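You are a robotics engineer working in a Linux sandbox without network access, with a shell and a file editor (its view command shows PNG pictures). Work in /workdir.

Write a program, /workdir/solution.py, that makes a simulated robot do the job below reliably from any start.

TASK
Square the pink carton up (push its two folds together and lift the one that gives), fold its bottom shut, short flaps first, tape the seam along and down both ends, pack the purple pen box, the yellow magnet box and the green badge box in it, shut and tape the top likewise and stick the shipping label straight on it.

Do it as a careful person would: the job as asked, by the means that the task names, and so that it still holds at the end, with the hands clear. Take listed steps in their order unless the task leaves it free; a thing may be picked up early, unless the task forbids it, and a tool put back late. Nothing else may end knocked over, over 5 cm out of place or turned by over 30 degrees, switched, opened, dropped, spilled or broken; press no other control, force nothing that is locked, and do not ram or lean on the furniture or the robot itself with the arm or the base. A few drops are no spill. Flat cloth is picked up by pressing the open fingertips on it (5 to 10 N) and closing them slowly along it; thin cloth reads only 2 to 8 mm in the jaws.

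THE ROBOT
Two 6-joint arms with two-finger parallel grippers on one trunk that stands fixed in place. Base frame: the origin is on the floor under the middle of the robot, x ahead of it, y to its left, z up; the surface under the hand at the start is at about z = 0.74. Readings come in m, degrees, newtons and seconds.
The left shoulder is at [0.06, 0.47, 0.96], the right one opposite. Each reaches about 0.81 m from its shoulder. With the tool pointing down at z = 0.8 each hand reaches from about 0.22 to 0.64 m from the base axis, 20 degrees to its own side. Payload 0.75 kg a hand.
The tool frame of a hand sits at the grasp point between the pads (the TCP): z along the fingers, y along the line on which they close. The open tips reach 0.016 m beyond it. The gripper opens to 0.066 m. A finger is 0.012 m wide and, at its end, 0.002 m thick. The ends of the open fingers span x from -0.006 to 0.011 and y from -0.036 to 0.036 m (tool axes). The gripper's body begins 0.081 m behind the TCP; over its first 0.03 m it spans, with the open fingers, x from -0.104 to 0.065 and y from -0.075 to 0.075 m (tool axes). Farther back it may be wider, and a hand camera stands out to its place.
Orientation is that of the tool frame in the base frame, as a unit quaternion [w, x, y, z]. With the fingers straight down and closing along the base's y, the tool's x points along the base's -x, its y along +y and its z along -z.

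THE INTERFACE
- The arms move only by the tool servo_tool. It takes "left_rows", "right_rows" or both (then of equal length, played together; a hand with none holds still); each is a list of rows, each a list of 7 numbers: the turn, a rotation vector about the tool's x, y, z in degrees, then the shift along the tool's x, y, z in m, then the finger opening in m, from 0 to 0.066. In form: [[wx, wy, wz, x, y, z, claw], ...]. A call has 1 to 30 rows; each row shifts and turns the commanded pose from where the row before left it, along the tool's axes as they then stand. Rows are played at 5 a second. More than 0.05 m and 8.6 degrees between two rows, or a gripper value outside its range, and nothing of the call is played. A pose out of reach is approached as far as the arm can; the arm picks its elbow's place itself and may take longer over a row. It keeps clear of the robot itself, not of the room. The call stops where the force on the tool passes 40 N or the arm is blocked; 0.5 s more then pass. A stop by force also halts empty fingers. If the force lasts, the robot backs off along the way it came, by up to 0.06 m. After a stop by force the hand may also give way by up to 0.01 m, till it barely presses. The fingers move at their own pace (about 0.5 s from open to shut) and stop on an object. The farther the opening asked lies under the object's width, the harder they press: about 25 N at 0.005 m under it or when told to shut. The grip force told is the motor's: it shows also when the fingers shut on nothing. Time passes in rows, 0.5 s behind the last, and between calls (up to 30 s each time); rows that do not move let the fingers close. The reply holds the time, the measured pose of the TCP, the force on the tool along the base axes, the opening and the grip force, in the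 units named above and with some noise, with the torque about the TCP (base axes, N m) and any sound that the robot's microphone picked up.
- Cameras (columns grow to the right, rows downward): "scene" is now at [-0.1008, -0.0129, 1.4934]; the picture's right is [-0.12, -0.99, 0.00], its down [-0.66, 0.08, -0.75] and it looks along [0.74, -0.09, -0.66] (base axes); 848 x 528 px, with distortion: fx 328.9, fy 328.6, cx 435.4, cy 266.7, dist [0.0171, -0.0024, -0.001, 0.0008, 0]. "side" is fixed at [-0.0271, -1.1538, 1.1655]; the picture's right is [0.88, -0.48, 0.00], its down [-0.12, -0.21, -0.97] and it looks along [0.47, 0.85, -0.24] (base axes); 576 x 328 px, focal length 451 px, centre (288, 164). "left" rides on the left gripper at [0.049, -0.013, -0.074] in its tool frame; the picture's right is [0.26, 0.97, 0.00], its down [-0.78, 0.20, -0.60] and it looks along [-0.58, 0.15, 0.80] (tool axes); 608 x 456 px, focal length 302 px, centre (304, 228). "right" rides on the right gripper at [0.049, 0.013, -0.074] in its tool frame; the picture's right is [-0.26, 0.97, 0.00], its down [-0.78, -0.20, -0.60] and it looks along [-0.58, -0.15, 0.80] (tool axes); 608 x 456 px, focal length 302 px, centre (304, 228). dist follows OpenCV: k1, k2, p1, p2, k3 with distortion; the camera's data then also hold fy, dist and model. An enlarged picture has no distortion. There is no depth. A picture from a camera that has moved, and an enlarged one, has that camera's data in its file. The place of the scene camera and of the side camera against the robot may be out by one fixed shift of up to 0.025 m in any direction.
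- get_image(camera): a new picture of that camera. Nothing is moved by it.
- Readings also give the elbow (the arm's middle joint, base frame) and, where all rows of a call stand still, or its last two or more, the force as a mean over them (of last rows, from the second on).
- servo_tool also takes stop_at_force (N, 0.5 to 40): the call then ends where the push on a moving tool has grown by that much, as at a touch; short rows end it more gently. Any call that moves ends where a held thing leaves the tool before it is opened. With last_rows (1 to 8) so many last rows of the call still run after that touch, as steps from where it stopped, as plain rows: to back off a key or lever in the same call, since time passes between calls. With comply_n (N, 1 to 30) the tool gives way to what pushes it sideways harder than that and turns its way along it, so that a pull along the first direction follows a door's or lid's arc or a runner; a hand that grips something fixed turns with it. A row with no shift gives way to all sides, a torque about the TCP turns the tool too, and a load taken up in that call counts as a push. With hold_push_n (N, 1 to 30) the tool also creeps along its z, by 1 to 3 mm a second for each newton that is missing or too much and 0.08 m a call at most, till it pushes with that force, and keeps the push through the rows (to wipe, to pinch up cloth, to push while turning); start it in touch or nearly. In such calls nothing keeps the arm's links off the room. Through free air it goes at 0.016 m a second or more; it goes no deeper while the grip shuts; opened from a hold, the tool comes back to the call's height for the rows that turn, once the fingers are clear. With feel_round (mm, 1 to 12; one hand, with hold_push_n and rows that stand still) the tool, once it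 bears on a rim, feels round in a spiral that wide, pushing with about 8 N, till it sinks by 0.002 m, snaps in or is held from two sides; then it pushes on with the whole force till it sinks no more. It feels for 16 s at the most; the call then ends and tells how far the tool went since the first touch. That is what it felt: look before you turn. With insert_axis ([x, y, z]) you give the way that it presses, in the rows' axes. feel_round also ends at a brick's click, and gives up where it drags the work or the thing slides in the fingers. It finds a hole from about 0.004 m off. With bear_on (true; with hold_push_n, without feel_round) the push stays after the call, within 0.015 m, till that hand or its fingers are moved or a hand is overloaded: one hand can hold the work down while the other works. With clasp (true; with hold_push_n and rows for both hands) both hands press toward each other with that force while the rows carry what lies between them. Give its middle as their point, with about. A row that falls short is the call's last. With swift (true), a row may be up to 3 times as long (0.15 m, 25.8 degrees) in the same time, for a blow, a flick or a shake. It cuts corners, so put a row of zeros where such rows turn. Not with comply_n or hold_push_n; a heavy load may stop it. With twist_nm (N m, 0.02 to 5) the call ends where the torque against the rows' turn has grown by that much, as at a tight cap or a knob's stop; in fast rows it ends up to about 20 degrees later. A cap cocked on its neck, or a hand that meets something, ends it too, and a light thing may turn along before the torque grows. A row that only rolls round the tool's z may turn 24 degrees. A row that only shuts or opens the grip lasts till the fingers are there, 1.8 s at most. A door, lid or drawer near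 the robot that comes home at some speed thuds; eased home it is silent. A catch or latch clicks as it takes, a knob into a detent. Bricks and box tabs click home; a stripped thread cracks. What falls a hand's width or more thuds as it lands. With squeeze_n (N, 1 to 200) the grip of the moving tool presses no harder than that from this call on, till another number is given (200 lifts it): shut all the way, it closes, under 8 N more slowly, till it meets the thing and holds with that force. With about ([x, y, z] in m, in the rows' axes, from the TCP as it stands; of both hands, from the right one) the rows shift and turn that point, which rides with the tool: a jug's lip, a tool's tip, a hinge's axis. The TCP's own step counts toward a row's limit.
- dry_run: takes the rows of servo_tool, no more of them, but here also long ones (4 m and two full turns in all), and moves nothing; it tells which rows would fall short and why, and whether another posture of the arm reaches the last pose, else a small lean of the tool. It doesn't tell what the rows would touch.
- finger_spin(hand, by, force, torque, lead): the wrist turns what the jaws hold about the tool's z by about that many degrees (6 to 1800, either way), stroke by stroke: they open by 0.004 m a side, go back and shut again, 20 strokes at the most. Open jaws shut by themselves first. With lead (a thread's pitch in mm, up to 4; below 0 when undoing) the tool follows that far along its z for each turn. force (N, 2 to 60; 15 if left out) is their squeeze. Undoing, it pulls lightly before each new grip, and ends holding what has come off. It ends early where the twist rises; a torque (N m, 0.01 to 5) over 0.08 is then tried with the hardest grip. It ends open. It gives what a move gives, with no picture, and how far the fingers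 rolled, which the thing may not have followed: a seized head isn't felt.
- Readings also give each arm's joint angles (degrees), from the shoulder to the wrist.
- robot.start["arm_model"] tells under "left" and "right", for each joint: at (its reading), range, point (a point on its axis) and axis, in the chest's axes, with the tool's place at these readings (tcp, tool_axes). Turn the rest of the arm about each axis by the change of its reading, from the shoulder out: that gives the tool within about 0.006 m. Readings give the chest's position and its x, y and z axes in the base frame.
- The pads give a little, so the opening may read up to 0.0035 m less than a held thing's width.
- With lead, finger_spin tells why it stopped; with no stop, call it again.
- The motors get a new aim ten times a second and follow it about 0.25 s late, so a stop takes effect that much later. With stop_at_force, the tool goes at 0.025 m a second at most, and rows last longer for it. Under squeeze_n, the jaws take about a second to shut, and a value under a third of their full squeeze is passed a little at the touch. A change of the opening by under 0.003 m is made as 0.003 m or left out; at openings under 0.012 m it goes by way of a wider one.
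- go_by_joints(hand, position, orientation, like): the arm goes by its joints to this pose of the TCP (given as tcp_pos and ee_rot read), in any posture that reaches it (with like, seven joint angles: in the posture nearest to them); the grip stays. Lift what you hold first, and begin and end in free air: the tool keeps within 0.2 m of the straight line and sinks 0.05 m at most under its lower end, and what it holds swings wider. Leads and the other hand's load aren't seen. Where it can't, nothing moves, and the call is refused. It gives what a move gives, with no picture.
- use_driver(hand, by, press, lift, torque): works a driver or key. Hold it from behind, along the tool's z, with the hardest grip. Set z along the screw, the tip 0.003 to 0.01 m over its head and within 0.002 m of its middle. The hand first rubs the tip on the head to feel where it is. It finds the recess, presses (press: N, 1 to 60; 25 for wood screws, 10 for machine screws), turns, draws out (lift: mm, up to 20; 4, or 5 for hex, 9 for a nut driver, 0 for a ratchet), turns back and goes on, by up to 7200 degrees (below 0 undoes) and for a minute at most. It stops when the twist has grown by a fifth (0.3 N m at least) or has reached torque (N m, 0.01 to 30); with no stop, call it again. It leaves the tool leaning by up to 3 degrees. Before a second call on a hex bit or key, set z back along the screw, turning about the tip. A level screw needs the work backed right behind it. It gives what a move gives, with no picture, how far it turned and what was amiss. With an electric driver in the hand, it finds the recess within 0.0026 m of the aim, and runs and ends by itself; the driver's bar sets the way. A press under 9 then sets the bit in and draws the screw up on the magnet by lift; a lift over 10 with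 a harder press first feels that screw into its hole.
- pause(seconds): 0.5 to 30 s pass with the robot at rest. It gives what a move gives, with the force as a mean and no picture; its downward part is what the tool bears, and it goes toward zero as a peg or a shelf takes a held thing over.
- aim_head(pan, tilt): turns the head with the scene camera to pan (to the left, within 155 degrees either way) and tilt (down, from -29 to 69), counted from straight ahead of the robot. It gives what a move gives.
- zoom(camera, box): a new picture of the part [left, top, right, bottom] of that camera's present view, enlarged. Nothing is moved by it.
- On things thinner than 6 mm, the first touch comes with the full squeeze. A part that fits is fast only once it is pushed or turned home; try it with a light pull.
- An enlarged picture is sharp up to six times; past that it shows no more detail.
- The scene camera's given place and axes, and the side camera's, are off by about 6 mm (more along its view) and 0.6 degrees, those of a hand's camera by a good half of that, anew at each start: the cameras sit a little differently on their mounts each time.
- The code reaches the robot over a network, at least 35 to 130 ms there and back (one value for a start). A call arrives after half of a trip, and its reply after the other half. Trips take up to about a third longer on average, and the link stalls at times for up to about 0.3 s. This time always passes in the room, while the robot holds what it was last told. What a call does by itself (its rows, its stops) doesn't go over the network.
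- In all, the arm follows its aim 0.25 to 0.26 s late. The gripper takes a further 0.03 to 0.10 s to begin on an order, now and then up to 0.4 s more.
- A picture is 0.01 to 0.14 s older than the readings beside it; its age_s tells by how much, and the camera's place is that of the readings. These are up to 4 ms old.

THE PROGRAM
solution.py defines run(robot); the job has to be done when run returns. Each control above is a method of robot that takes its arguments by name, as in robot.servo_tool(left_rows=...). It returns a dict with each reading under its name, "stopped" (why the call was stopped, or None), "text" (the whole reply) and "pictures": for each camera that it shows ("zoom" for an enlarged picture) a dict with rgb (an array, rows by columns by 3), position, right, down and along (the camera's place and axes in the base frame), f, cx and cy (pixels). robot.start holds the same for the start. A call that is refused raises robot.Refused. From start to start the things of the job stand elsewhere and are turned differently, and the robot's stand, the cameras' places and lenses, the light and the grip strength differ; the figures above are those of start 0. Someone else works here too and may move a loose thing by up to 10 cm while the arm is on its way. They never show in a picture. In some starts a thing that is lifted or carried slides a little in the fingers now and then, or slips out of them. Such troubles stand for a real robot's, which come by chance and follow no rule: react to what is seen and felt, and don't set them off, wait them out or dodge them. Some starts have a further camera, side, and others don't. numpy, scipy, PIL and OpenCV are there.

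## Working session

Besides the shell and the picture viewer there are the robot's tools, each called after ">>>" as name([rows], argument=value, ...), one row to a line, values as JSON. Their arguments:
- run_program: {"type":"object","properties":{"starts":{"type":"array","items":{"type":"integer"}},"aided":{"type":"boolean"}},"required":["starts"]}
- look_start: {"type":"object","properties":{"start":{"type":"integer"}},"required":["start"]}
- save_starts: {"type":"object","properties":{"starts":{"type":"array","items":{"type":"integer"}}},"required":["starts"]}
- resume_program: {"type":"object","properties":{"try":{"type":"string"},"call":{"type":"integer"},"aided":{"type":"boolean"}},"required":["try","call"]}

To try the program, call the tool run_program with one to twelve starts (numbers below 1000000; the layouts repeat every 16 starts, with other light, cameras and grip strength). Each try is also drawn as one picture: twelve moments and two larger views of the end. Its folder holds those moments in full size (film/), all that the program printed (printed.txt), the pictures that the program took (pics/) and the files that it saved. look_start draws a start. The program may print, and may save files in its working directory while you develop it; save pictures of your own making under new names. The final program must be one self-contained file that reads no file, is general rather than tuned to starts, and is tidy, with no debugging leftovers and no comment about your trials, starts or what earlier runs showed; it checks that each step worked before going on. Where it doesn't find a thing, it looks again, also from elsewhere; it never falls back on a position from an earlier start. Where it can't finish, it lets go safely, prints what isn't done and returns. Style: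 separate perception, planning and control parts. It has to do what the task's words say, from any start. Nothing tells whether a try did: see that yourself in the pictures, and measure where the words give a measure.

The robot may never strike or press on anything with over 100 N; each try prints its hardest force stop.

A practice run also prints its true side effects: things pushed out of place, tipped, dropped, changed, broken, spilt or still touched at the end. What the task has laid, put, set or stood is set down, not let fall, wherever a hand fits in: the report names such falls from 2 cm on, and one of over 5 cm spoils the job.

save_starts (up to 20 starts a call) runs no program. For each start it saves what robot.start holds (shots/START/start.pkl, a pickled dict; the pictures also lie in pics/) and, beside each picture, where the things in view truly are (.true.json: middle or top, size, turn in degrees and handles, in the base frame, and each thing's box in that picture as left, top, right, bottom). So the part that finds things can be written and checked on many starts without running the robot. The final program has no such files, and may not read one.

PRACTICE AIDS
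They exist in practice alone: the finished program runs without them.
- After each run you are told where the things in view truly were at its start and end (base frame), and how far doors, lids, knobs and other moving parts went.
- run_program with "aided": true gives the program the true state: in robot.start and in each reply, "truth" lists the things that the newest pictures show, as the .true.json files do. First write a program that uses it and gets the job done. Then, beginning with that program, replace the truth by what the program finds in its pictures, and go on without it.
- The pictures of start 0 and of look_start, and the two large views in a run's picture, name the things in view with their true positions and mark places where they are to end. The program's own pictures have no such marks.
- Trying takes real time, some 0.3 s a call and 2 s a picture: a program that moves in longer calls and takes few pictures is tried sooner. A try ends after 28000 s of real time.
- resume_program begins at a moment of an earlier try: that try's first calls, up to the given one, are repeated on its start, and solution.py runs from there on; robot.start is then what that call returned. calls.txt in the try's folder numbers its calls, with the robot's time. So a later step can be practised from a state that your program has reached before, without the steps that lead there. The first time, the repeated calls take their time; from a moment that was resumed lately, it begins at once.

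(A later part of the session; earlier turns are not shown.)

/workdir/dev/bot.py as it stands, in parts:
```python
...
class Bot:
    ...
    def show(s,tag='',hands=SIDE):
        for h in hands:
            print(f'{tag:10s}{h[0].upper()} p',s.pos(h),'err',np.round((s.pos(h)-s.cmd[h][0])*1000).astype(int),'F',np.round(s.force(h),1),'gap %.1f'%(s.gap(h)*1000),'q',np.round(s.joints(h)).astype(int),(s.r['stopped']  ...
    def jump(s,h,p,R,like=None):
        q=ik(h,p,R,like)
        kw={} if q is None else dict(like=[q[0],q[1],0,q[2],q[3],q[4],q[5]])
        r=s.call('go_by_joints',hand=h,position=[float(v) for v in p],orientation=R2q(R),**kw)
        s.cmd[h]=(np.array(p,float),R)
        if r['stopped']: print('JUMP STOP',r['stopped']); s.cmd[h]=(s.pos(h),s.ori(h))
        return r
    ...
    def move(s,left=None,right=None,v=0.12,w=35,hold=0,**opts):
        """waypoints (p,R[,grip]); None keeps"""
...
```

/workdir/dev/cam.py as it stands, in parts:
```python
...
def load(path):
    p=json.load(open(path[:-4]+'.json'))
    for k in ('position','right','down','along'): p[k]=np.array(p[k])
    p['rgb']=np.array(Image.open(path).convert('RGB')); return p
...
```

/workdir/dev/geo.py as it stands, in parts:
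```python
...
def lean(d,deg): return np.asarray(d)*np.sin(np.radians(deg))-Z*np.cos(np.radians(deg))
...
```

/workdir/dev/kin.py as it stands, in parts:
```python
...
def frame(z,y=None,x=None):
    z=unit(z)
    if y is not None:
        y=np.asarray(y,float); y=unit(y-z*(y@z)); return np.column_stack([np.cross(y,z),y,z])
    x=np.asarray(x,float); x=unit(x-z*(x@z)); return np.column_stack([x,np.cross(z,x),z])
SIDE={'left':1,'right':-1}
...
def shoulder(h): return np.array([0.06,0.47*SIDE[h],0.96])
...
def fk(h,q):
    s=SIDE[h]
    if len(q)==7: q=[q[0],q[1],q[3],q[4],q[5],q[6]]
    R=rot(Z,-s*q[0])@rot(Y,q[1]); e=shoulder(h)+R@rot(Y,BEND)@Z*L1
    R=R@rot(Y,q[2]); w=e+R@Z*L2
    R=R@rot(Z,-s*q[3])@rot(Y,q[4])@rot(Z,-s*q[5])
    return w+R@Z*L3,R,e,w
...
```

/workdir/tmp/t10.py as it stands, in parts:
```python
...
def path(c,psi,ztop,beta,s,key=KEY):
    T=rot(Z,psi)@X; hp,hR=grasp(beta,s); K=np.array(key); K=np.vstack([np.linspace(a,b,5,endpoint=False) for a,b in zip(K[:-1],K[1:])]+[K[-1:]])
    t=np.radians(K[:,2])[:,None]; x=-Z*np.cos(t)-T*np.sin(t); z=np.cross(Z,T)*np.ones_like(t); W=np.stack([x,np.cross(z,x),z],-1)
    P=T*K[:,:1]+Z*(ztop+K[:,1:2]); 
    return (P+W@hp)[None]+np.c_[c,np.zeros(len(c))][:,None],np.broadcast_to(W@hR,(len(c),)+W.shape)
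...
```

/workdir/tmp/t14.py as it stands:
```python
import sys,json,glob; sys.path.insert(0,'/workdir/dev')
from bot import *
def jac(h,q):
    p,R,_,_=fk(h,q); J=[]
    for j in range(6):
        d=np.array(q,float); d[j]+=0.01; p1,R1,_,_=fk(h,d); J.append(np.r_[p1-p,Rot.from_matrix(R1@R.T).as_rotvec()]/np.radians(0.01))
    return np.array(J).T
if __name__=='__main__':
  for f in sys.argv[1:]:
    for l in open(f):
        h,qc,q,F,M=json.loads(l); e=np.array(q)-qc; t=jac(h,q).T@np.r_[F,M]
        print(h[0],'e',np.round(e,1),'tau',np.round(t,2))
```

View /workdir/tmp/s.png

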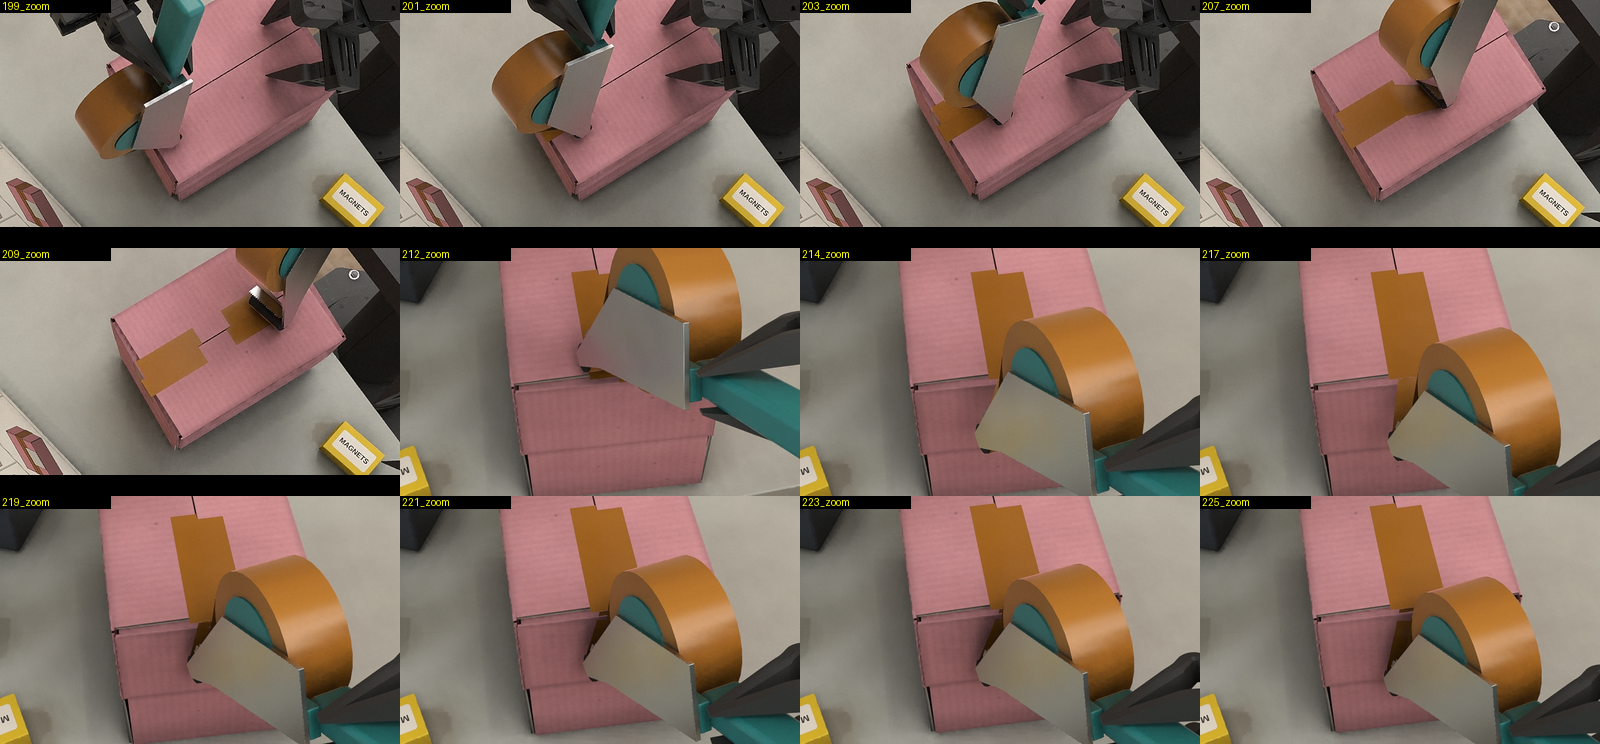

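```bash
cd /workdir
cat > solution.py <<'EOF'
import sys; sys.path.insert(0,'/workdir/dev')
from bot import *
from geo import *
def run(robot):
    b=Bot(robot); rng=np.random.default_rng(1)
    def ok(q):
        p,R,e,w=fk('left',q); return p[2]>0.93 and 0.25<p[0]<0.62 and p[1]>0.17 and w[2]>0.97 and q[2]>15 and p[2]<1.25 and np.linalg.norm(w-shoulder('left'))>0.22
    q=np.array([30,10,80,0,70,0.])
    for h in SIDE: b.jump(h,*fk(h,q)[:2],like=q)
    for k in range(50):
        while True:
            n=np.clip(q+rng.normal(size=6)*[15,25,25,35,30,40],[0,-20,15,-110,15,-150],[45,60,140,110,100,150])
            if all(ok(q+(n-q)*t) for t in np.linspace(0.1,1,10)): break
        m=int(np.ceil(np.abs(n-q).sum()/9))
        b.move(**{h:[fk(h,q+(n-q)*t)[:2] for t in np.linspace(0,1,m+1)[1:]] for h in SIDE},v=0.24,w=42,hold=3)
        q=n
    # press on the table
    for x,ln in ((0.36,0),(0.5,0),(0.42,45)):
        R=frame(lean(X,ln),x=-X-Z*0.1); P=np.array([x,0.40,0.757])
        b.jump('left',P+Z*0.12,R,[0,20,90,0,60,0]); b.move(left=(P+Z*0.03,R,0.03),hold=3)
        for d in (0,0.006,0.012,0.02,0.03 if ln else 0.022,0.012,0.0,-0.03): b.move(left=(P-Z*d,R),hold=3); b.show('d%.0f'%(d*1000),['left'])
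EOF
```

```text
(no output)
```

>>> run_program(starts=[11,4])

```text
start 11: the program ran to its end; ended at 221 s after 82 calls; force stops 11, the hardest at 54 N; side effects: none; picture: runs/049_start11/film.png
truly, at the start (base frame, m): pink carton middle [0.461, -0.084, 0.742], turned -97.0 degrees; purple pen box middle [0.489, 0.245, 0.755], turned -160.0 degrees; pink carton inside top [0.417, -0.079, 0.828], turned -97.0 degrees; yellow magnet box middle [0.353, 0.112, 0.756], turned 101.0 degrees; green badge box middle [0.497, 0.152, 0.758], turned 174.0 degrees; shipping label middle [0.648, 0.115, 0.815], turned -118.0 degrees; pink carton front bottom flap middle [0.368, -0.073, 0.742], turned to 0.0 degrees (shut 90.0, open 0.0); pink carton left bottom flap middle [0.376, -0.038, 0.749], turned to 0.0 degrees (shut 90.0, open 0.0); pink carton back bottom flap middle [0.347, -0.241, 0.752], turned to 0.0 degrees (shut 90.0, open 0.0); pink carton left wall middle [0.466, -0.05, 0.749], turned to 2.0 degrees (shut 90.0, open 0.0); pink carton back wall middle [0.44, -0.253, 0.752], turned to 178.0 degrees (shut 90.0, open 0.0); pink carton left top flap middle [0.555, -0.061, 0.749], turned to 0.0 degrees (shut 90.0, open 0.0); pink carton front top flap middle [0.554, -0.096, 0.742], turned to 0.0 degrees (shut 90.0, open 0.0); pink carton back top flap middle [0.533, -0.265, 0.752], turned to 0.0 degrees (shut 90.0, open 0.0)
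truly, at the end (base frame, m): pink carton middle [0.461, -0.084, 0.742], turned -97.0 degrees; purple pen box middle [0.489, 0.245, 0.755], turned -160.0 degrees; pink carton inside top [0.417, -0.079, 0.828], turned -97.0 degrees; yellow magnet box middle [0.353, 0.112, 0.756], turned 101.0 degrees; green badge box middle [0.497, 0.152, 0.758], turned 174.0 degrees; shipping label middle [0.648, 0.115, 0.815], turned -118.0 degrees; pink carton back bottom flap middle [0.347, -0.241, 0.752], turned to 0.0 degrees (shut 90.0, open 0.0); pink carton back wall middle [0.44, -0.253, 0.752], turned to 178.0 degrees (shut 90.0, open 0.0); pink carton back top flap middle [0.533, -0.265, 0.752], turned to 0.0 degrees (shut 90.0, open 0.0); pink carton front bottom flap middle [0.368, -0.073, 0.742], turned to 0.0 degrees (shut 90.0, open 0.0); pink carton left bottom flap middle [0.376, -0.038, 0.749], turned to 0.0 degrees (shut 90.0, open 0.0); teal tape gun middle [0.494, -0.516, 0.769], turned 10.0 degrees; pink carton left wall middle [0.466, -0.05, 0.749], turned to 2.0 degrees (shut 90.0, open 0.0); label feeder middle [0.671, 0.103, 0.777], turned -118.0 degrees; pink carton front top flap middle [0.554, -0.096, 0.742], turned to 0.0 degrees (shut 90.0, open 0.0); pink carton left top flap middle [0.555, -0.061, 0.749], turned to 0.0 degrees (shut 90.0, open 0.0)
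truly, parts that move: pink carton front bottom flap turns from 90 (shut) to 0 (open) degrees: 0 at the start, 0 to 0 on the way, 0 at the end; pink carton left bottom flap turns from 90 (shut) to 0 (open) degrees: 0 at the start, 0 to 0 on the way, 0 at the end; pink carton back bottom flap turns from 90 (shut) to 0 (open) degrees: 0 at the start, 0 to 0 on the way, 0 at the end; pink carton left wall turns from 90 (shut) to 0 (open) degrees: 2 at the start, 2 to 2 on the way, 2 at the end; pink carton back wall turns from 90 (shut) to 0 (open) degrees: 178 at the start, 178 to 178 on the way, 178 at the end; pink carton left top flap turns from 90 (shut) to 0 (open) degrees: 0 at the start, 0 to 0 on the way, 0 at the end; pink carton front top flap turns from 90 (shut) to 0 (open) degrees: 0 at the start, 0 to 0 on the way, 0 at the end; pink carton back top flap turns from 90 (shut) to 0 (open) degrees: 0 at the start, 0 to 0 on the way, 0 at the end
 the force on the tool passed its limit at 45 N (the readings
d12       L p [0.497 0.4   0.756] err [-3  0 11] F [-13.2   1.9  21.8] gap 29.7 q [ 9 37 97  0 46  8] 
d0        L p [0.497 0.4   0.756] err [-3  0 -1] F [-4.4  0.7  7.2] gap 30.1 q [ 9 37 97  0 46  9] 
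d-30      L p [0.495 0.401 0.779] err [-5  1 -8] F [ 0.2 -0.4 -1.8] gap 30.1 q [ 9 34 97  0 50  9] 
d0        L p [0.414 0.402 0.76 ] err [-6  2  3] F [-17.5   3.3  26. ] gap 29.4 q [ 18  27 146  20 -39  -4] 
   STOP stopped in row 2 (left hand): the force on the tool passed its limit at 50 N (the readings are from after the stop); the commanded pose is now the measured one
d6        L p [0.415 0.401 0.76 ] err [0 0 0] F [-3.1  0.8  7.1] gap 29.7 q [ 18  28 146  20 -40  -3] stopped in row 2 (left hand): the force on the tool passed its limit at 50 N (the readings
   STOP stopped in row 3 (left hand): the force on the tool passed its limit at 48 N (the readings are from after the stop); the commanded pose is now the measured one
d12       L p [0.416 0.4   0.76 ] err [0 0 0] F [-25.5   4.3  34.8] gap 29.7 q [ 18  28 146  20 -41  -3] stopped in row 3 (left hand): the force on the tool passed its limit at 48 N (the readings
   STOP stopped in row 3 (left hand): the force on the tool passed its limit at 51 N (the readings are from after the stop); the commanded pose is now the measured one
d20       L p [0.417 0.4   0.76 ] err [0 0 0] F [-27.4   5.6  40.8] gap 30.1 q [ 18  28 146  20 -42  -3] stopped in row 3 (left hand): the force on the tool passed its limit at 51 N (the readings
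   STOP stopped in row 3 (left hand): the force on the tool passed its limit at 51 N (the readings are from after the stop); the commanded pose is now the measured one
d30       L p [0.417 0.4   0.76 ] err [0 0 0] F [-2.7 -0.1  4.8] gap 30.1 q [ 18  29 146  19 -43  -2] stopped in row 3 (left hand): the force on the tool passed its limit at 51 N (the readings
   STOP stopped in row 3 (left hand): the force on the tool passed its limit at 54 N (the readings are from after the stop); the commanded pose is now the measured one
d12       L p [0.418 0.399 0.76 ] err [0 0 0] F [-21.6   4.2  32.1] gap 30.1 q [ 18  29 146  19 -43  -2] stopped in row 3 (left hand): the force on the tool passed its limit at 54 N (the readings
d0        L p [0.419 0.399 0.76 ] err [-1 -1  3] F [-7.5  2.4 12.7] gap 29.7 q [ 18  28 146  20 -39  -3] 
d-30      L p [0.419 0.399 0.783] err [-1 -1 -4] F [ 1.  -0.5 -2.4] gap 30.1 q [ 18  21 146  24 -33  -7]

start 4: the program ran to its end; ended at 220 s after 82 calls; force stops 15, the hardest at 62 N; side effects: none; picture: runs/049_start4/film.png
truly, at the start (base frame, m): pink carton middle [0.41, -0.113, 0.742], turned -78.0 degrees; purple pen box middle [0.503, 0.227, 0.755], turned -177.0 degrees; pink carton inside top [0.366, -0.122, 0.828], turned -78.0 degrees; yellow magnet box middle [0.338, 0.079, 0.756], turned 107.0 degrees; green badge box middle [0.449, 0.088, 0.758], turned -108.0 degrees; shipping label middle [0.609, 0.097, 0.815], turned -92.0 degrees; pink carton back bottom flap middle [0.352, -0.298, 0.752], turned to 0.0 degrees (shut 90.0, open 0.0); pink carton back wall middle [0.444, -0.279, 0.752], turned to 178.0 degrees (shut 90.0, open 0.0); pink carton front bottom flap middle [0.318, -0.132, 0.742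], turned to 0.0 degrees (shut 90.0, open 0.0); pink carton left bottom flap middle [0.315, -0.097, 0.749], turned to 0.0 degrees (shut 90.0, open 0.0); pink carton right bottom flap middle [0.363, -0.332, 0.745], turned to -0.0 degrees (shut 90.0, open 0.0); pink carton left wall middle [0.403, -0.078, 0.749], turned to 2.0 degrees (shut 90.0, open 0.0); pink carton right wall middle [0.451, -0.314, 0.745], turned to 2.0 degrees (shut 90.0, open 0.0); pink carton back top flap middle [0.536, -0.26, 0.752], turned to 0.0 degrees (shut 90.0, open 0.0); pink carton front top flap middle [0.502, -0.094, 0.742], turned to 0.0 degrees (shut 90.0, open 0.0); pink carton left top flap middle [0.491, -0.06, 0.749], turned to 0.0 degrees (shut 90.0, open 0.0)
truly, at the end (base frame, m): pink carton middle [0.41, -0.113, 0.742], turned -78.0 degrees; purple pen box middle [0.503, 0.227, 0.755], turned -177.0 degrees; pink carton inside top [0.366, -0.122, 0.828], turned -78.0 degrees; yellow magnet box middle [0.338, 0.079, 0.756], turned 107.0 degrees; green badge box middle [0.449, 0.088, 0.758], turned -108.0 degrees; shipping label middle [0.609, 0.097, 0.815], turned -92.0 degrees; pink carton back bottom flap middle [0.352, -0.298, 0.752], turned to 0.0 degrees (shut 90.0, open 0.0); pink carton right bottom flap middle [0.363, -0.332, 0.745], turned to -0.0 degrees (shut 90.0, open 0.0); pink carton back wall middle [0.444, -0.279, 0.752], turned to 178.0 degrees (shut 90.0, open 0.0); pink carton right wall middle [0.451, -0.314, 0.745], turned to 2.0 degrees (shut 90.0, open 0.0); pink carton front bottom flap middle [0.318, -0.132, 0.742], turned to 0.0 degrees (shut 90.0, open 0.0); pink carton left bottom flap middle [0.315, -0.097, 0.749], turned to 0.0 degrees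 (shut 90.0, open 0.0); pink carton back top flap middle [0.536, -0.26, 0.752], turned to 0.0 degrees (shut 90.0, open 0.0); pink carton right top flap middle [0.539, -0.296, 0.745], turned to -0.0 degrees (shut 90.0, open 0.0); pink carton left wall middle [0.403, -0.078, 0.749], turned to 2.0 degrees (shut 90.0, open 0.0); pink carton front top flap middle [0.502, -0.094, 0.742], turned to 0.0 degrees (shut 90.0, open 0.0)
truly, parts that move: pink carton back bottom flap turns from 90 (shut) to 0 (open) degrees: 0 at the start, 0 to 0 on the way, 0 at the end; pink carton back wall turns from 90 (shut) to 0 (open) degrees: 178 at the start, 178 to 178 on the way, 178 at the end; pink carton front bottom flap turns from 90 (shut) to 0 (open) degrees: 0 at the start, 0 to 0 on the way, 0 at the end; pink carton left bottom flap turns from 90 (shut) to 0 (open) degrees: 0 at the start, 0 to 0 on the way, 0 at the end; pink carton right bottom flap turns from 90 (shut) to 0 (open) degrees: -0 at the start, -0 to -0 on the way, -0 at the end; pink carton left wall turns from 90 (shut) to 0 (open) degrees: 2 at the start, 2 to 2 on the way, 2 at the end; pink carton right wall turns from 90 (shut) to 0 (open) degrees: 2 at the start, 2 to 2 on the way, 2 at the end; pink carton back top flap turns from 90 (shut) to 0 (open) degrees: 0 at the start, 0 to 0 on the way, 0 at the end
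0 47  9] 
d-30      L p [0.496 0.4   0.778] err [-4  0 -9] F [ 0.2 -0.3 -1.9] gap 30.0 q [ 9 34 96  0 50  9] 
   STOP stopped in row 4 (left hand): the force on the tool passed its limit at 45 N (the readings are from after the stop); the commanded pose is now the measured one
d0        L p [0.414 0.403 0.762] err [0 0 0] F [-17.5   1.9  24.1] gap 29.7 q [ 18  27 146  21 -38  -4] stopped in row 4 (left hand): the force on the tool passed its limit at 45 N (the readings
   STOP stopped in row 3 (left hand): the force on the tool passed its limit at 51 N (the readings are from after the stop); the commanded pose is now the measured one
d6        L p [0.414 0.403 0.762] err [0 0 0] F [-25.6   3.5  32.9] gap 29.7 q [ 18  27 147  21 -39  -4] stopped in row 3 (left hand): the force on the tool passed its limit at 51 N (the readings
   STOP stopped in row 2 (left hand): the force on the tool passed its limit at 53 N (the readings are from after the stop); the commanded pose is now the measured one
d12       L p [0.414 0.403 0.762] err [0 0 0] F [-7.9  0.5 10.4] gap 29.6 q [ 18  27 147  21 -40  -3] stopped in row 2 (left hand): the force on the tool passed its limit at 53 N (the readings
   STOP stopped in row 3 (left hand): the force on the tool passed its limit at 51 N (the readings are from after the stop); the commanded pose is now the measured one
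d20       L p [0.414 0.402 0.762] err [0 0 0] F [-8.7  1.8  8.9] gap 29.6 q [ 18  28 147  21 -41  -3] stopped in row 3 (left hand): the force on the tool passed its limit at 51 N (the readings
   STOP stopped in row 3 (left hand): the force on the tool passed its limit at 52 N (the readings are from after the stop); the commanded pose is now the measured one
d30       L p [0.414 0.402 0.762] err [0 0 0] F [-4.7  1.1  5.2] gap 29.8 q [ 19  28 147  21 -42  -3] stopped in row 3 (left hand): the force on the tool passed its limit at 52 N (the readings
   STOP stopped in row 3 (left hand): the force on the tool passed its limit at 52 N (the readings are from after the stop); the commanded pose is now the measured one
d12       L p [0.414 0.401 0.762] err [0 0 0] F [-27.2   4.2  38.2] gap 30.0 q [ 19  28 147  21 -42  -2] stopped in row 3 (left hand): the force on the tool passed its limit at 52 N (the readings
d0        L p [0.415 0.401 0.761] err [-5  1  4] F [-21.7   3.6  28.6] gap 28.8 q [ 18  27 146  20 -40  -3] 
d-30      L p [0.419 0.4   0.784] err [-1  0 -3] F [ 1.   0.3 -2.4] gap 30.0 q [ 18  21 146  23 -33  -7]
```

```bash
cd /workdir; cat > tmp/t15.py <<'EOF'
from t14 import *
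from PIL import Image,ImageDraw
def feats(h,q):
    p,R,e,w=fk(h,q); J=jac(h,q); s=shoulder(h); rad=rot(Z,-SIDE[h]*q[0])@X
    # gravity torques of unit weights at the elbow, wrist, tcp, and an offset along tool x
    g=np.zeros((6,4)); g[1,0]=(e-s)@rad; g[1,1]=(w-s)@rad; g[2,1]=(w-e)@rad
    g[:,2]=J[:3].T@-Z; g[:,3]=J[3:].T@np.cross(-R[:,0],-Z)
    return g
im=Image.new('RGB',(1500,1000),'white'); d=ImageDraw.Draw(im); row=0
for f in sys.argv[1:]:
  L=[json.loads(l) for l in open(f)][:100]
  for h in SIDE:
    D=[x for x in L if x[0]==h]; qc=np.array([x[1] for x in D]); q=np.array([x[2] for x in D]); e=q-qc; v=np.sign(np.diff(qc,axis=0,prepend=qc[:1]))
    G=np.array([feats(h,x) for x in q]); tau=np.array([jac(h,x[2]).T@np.r_[x[3],x[4]] for x in D])
    for j in range(6):
        A=np.c_[G[:,j],v[:,j],np.ones(len(e))][1:]; k=np.linalg.lstsq(A,e[1:,j],rcond=1e-3)[0]; r=e[1:,j]-A@k
        k2=np.linalg.lstsq(A,tau[1:,j],rcond=1e-3)[0]; r2=tau[1:,j]-A@k2
        print(h[0],j+1,'e',np.round(k,2),'sd %.2f/%.2f'%(r.std(),e[:,j].std()),'  tau',np.round(k2,2),'sd %.2f'%r2.std())
        for x,y,vv in zip(G[1:,j,2] if j else np.diff(qc[:,0])/100,e[1:,j],v[1:,j]):
            a,b=125+j*250+x*(180 if j<3 else 500),125+row*250-y*25; d.ellipse([a-2,b-2,a+2,b+2],fill='red' if vv>0 else 'blue')
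        d.line([j*250,125+row*250,j*250+240,125+row*250],fill='gray')
    row+=1
im.save('/workdir/tmp/s.png')
EOF
cd tmp; python3 t15.py ../runs/049_start11/joints.log ../runs/049_start4/joints.log; tail -22 ../runs/049_start11/joints.log > x.log; python3 t14.py x.log
```

```text
l 1 e [ 0.  -0.  -0.   0.  -0.2  0.1] sd 0.62/0.64   tau [ 0.   -0.   -0.    0.   -0.15  0.26] sd 0.97
l 2 e [ 9.   -8.27  1.36  0.07 -0.68  2.7 ] sd 0.35/0.73   tau [  8.09 -13.64   6.52   0.57  -0.43   1.69] sd 1.20
l 3 e [ 0.   12.08  0.65 -0.04 -0.38 -3.12] sd 0.54/0.67   tau [ 0.   12.32  1.78  0.11 -0.66 -4.15] sd 0.79
l 4 e [ 0.    0.    2.17  0.21 -0.3   0.04] sd 0.75/0.87   tau [ 0.   -0.   -0.28  0.13 -0.11  0.01] sd 0.71
l 5 e [ 0.   -0.    1.49  0.04 -0.11 -0.  ] sd 0.54/0.55   tau [ 0.   -0.    1.44 -0.02 -0.06  0.06] sd 1.15
l 6 e [ 0.    0.    0.   -0.13 -0.42 -0.16] sd 0.35/0.55   tau [ 0.    0.    0.   -0.08 -0.06 -0.05] sd 0.16
r 1 e [ 0.   -0.    0.    0.   -0.22 -0.  ] sd 0.20/0.29   tau [ 0.   -0.    0.    0.   -0.16  0.02] sd 0.43
r 2 e [-1.93  4.32 -0.01 -0.16 -0.59 -0.51] sd 0.29/0.63   tau [ 1.49 -1.65  2.26  0.04 -0.23 -0.39] sd 0.34
r 3 e [ 0.    2.13  1.2   0.02 -0.56 -0.4 ] sd 0.55/0.79   tau [ 0.    1.24  0.13 -0.04 -0.65 -0.33] sd 0.33
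r 4 e [ 0.   -0.    2.23  0.12 -0.16  0.06] sd 0.15/0.38   tau [ 0.   -0.    0.23  0.04  0.02 -0.02] sd 0.13
r 5 e [ 0.   -0.    1.41  0.14 -0.06 -0.05] sd 0.22/0.25   tau [ 0.   -0.    2.    0.06  0.11 -0.04] sd 0.64
r 6 e [ 0.    0.   -0.   -0.03 -0.29 -0.04] sd 0.29/0.41   tau [ 0.    0.   -0.    0.   -0.02  0.  ] sd 0.02
l 1 e [ 0.    0.   -0.   -0.   -0.28  0.13] sd 0.51/0.57   tau [ 0.    0.   -0.   -0.   -0.26  0.09] sd 0.69
l 2 e [-2.48  4.24  0.19 -0.13 -0.58 -0.71] sd 0.40/0.72   tau [-10.51  10.23   1.39  -0.08  -0.22  -3.37] sd 0.79
l 3 e [ 0.   -0.73  0.69 -0.21 -0.26  0.46] sd 0.53/0.62   tau [ 0.    1.62 -0.21 -0.08 -0.45 -0.37] sd 0.43
l 4 e [ 0.    0.    2.33 -0.46 -0.14 -0.46] sd 0.47/0.61   tau [ 0.    0.    0.42  0.12  0.06 -0.01] sd 0.18
l 5 e [ 0.    0.    1.7   0.08 -0.11 -0.05] sd 0.30/0.33   tau [ 0.    0.    2.01  0.17  0.08 -0.07] sd 0.64
l 6 e [ 0.    0.   -0.    0.13 -0.14  0.05] sd 0.35/0.38   tau [ 0.    0.   -0.    0.   -0.02 -0.  ] sd 0.03
r 1 e [ 0.   -0.   -0.    0.   -0.29 -0.04] sd 0.25/0.37   tau [ 0.   -0.   -0.    0.   -0.2   0.04] sd 0.45
r 2 e [-0.12  3.82  0.24 -0.01 -0.54 -0.95] sd 0.38/0.63   tau [ 0.79 -1.74  2.26  0.04 -0.15 -0.23] sd 0.38
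r 3 e [  0.   -27.69   4.65  -0.04  -0.14   6.99] sd 0.80/0.92   tau [ 0.    5.79 -0.7  -0.16 -0.62 -1.35] sd 0.41
r 4 e [ 0.   -0.    1.76 -0.63 -0.21 -0.56] sd 0.51/0.67   tau [ 0.   -0.    0.16  0.04  0.04 -0.01] sd 0.12
r 5 e [ 0.   -0.   -1.29 -0.17 -0.06 -0.11] sd 0.35/0.37   tau [ 0.    0.    1.67 -0.01  0.17 -0.03] sd 0.66
r 6 e [ 0.    0.   -0.    0.14 -0.16  0.22] sd 0.43/0.47   tau [ 0.    0.   -0.    0.02 -0.03  0.  ] sd 0.02
l e [ 2.8  1.9  1.1  0.8 -1.1  0.1] tau [ 3.75  0.94 -0.38  0.91 -1.04  0.13]
r e [ 0.2  2.   0.7  0.4 -0.1 -0.1] tau [-0.06  0.73  0.56  0.23 -0.03 -0.05]
l e [ 0.1  2.2 -0.4  0.3  0.4 -0. ] tau [ 0.17  0.48  0.3   0.14 -0.03  0.04]
r e [-0.3  1.6  1.   0.  -0.2  0.5] tau [ 0.08  0.51  0.06  0.09 -0.18  0.04]
l e [-0.4  1.4  0.1  0.1 -0.3  0.3] tau [ 0.11  0.07 -0.76 -0.08 -0.53  0.04]
r e [-0.4  1.6 -0.4 -0.1 -0.1  0. ] tau [ 0.12  0.04 -0.81 -0.06 -0.55  0.02]
l e [ 0.3  0.5  0.1  0.1 -0.1  0.1] tau [ 0.02 -0.3  -0.24  0.02 -0.04 -0.01]
l e [0.3 0.2 0.1 0.1 0.2 0.1] tau [-0.16 -2.44 -0.65  0.02  0.31 -0.01]
l e [ 0.2 -1.   0.2  0.1  1.2  0.1] tau [-0.03 -6.31 -0.14  0.09  1.61 -0.08]
l e [ 0.1  0.1  0.2  0.6  0.  -0.8] tau [ 0.25 -0.29  0.72  0.09  0.46  0.01]
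l e [-0.   0.9  0.3  0.6 -0.1 -0.8] tau [ 0.09  0.44  0.23 -0.   -0.04 -0.03]
l e [ 0.2 -0.1  0.6 -0.2 -0.1  0.2] tau [-0.   -0.33 -0.17 -0.03  0.03 -0.02]
l e [ 0.2 -0.1  0.4 -0.2  0.6  0.2] tau [ 0.01 -2.4   0.34  0.03  1.02 -0.08]
l e [ 0.2 -0.9  0.4 -0.2  1.4  0.2] tau [-0.33 -5.97  0.06 -0.06  2.05 -0.13]
l e [ 0.2 -1.6  0.5 -0.2  2.   0.2] tau [-0.16 -9.09  0.34  0.08  3.25 -0.2 ]
l e [-0.  -1.6  0.5  0.1  1.5 -0.6] tau [ 0.37 -6.6   1.07  0.08  3.   -0.3 ]
l e [-0.  -0.1  0.5  0.1  0.  -0.2] tau [ 0.09 -2.22  0.33  0.02  0.98 -0.08]
l e [-0.   0.7  0.6  0.  -0.5 -0.1] tau [ 0.18  0.73  0.27  0.04 -0.09 -0.03]
l e [ 0.1 -0.1  0.8  0.4  0.1 -0.4] tau [-0.09 -0.29 -0.01  0.02 -0.07 -0.01]
l e [ 0.2 -0.8  1.4  0.  -0.7 -0.2] tau [ 0.39 -5.56  3.64  0.06 -0.9  -0.04]
l e [ 0.4 -0.4  0.5  0.2 -0.5  0.3] tau [-0.23 -3.03  1.28  0.19 -0.71  0.05]
l e [ 0.3  0.8 -0.2 -0.  -0.2  0.3] tau [ 0.13  0.64 -0.04 -0.07  0.16 -0.01]
```

```bash
cd /workdir; ls dev runs | head -100; wc -l dev/*.py
```

```text
dev:
__pycache__
bot.py
cam.py
cart.py
geo.py
gunx.py
kin.py
last.sh
sheet.py
tail.sh
tp.py

runs:
002_start0
003_start0
004_start0
005_start0
006_start0
007_start0
008_start9
009_start13
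010_start11
011_start11
012_start11
013_start13
014_start13
015_start13
016_start13
017_start13
018_start13
019_start11
020_start11
021_start11
022_start11
023_start11
024_start11
025_start11
026_start11
027_start11
028_start11
029_start11
030_start11
031_start11
032_start11
033_start11
034_start11
035_start11
036_start11
037_start11
038_start11
039_start11
040_start11
041_start11
042_start11
043_start11
044_start11
045_start11
046_start11
047_start11
048_start11
049_start11
049_start4
  108 dev/bot.py
   30 dev/cam.py
   25 dev/cart.py
   96 dev/geo.py
   22 dev/gunx.py
   46 dev/kin.py
   14 dev/sheet.py
   15 dev/tp.py
  356 total
```

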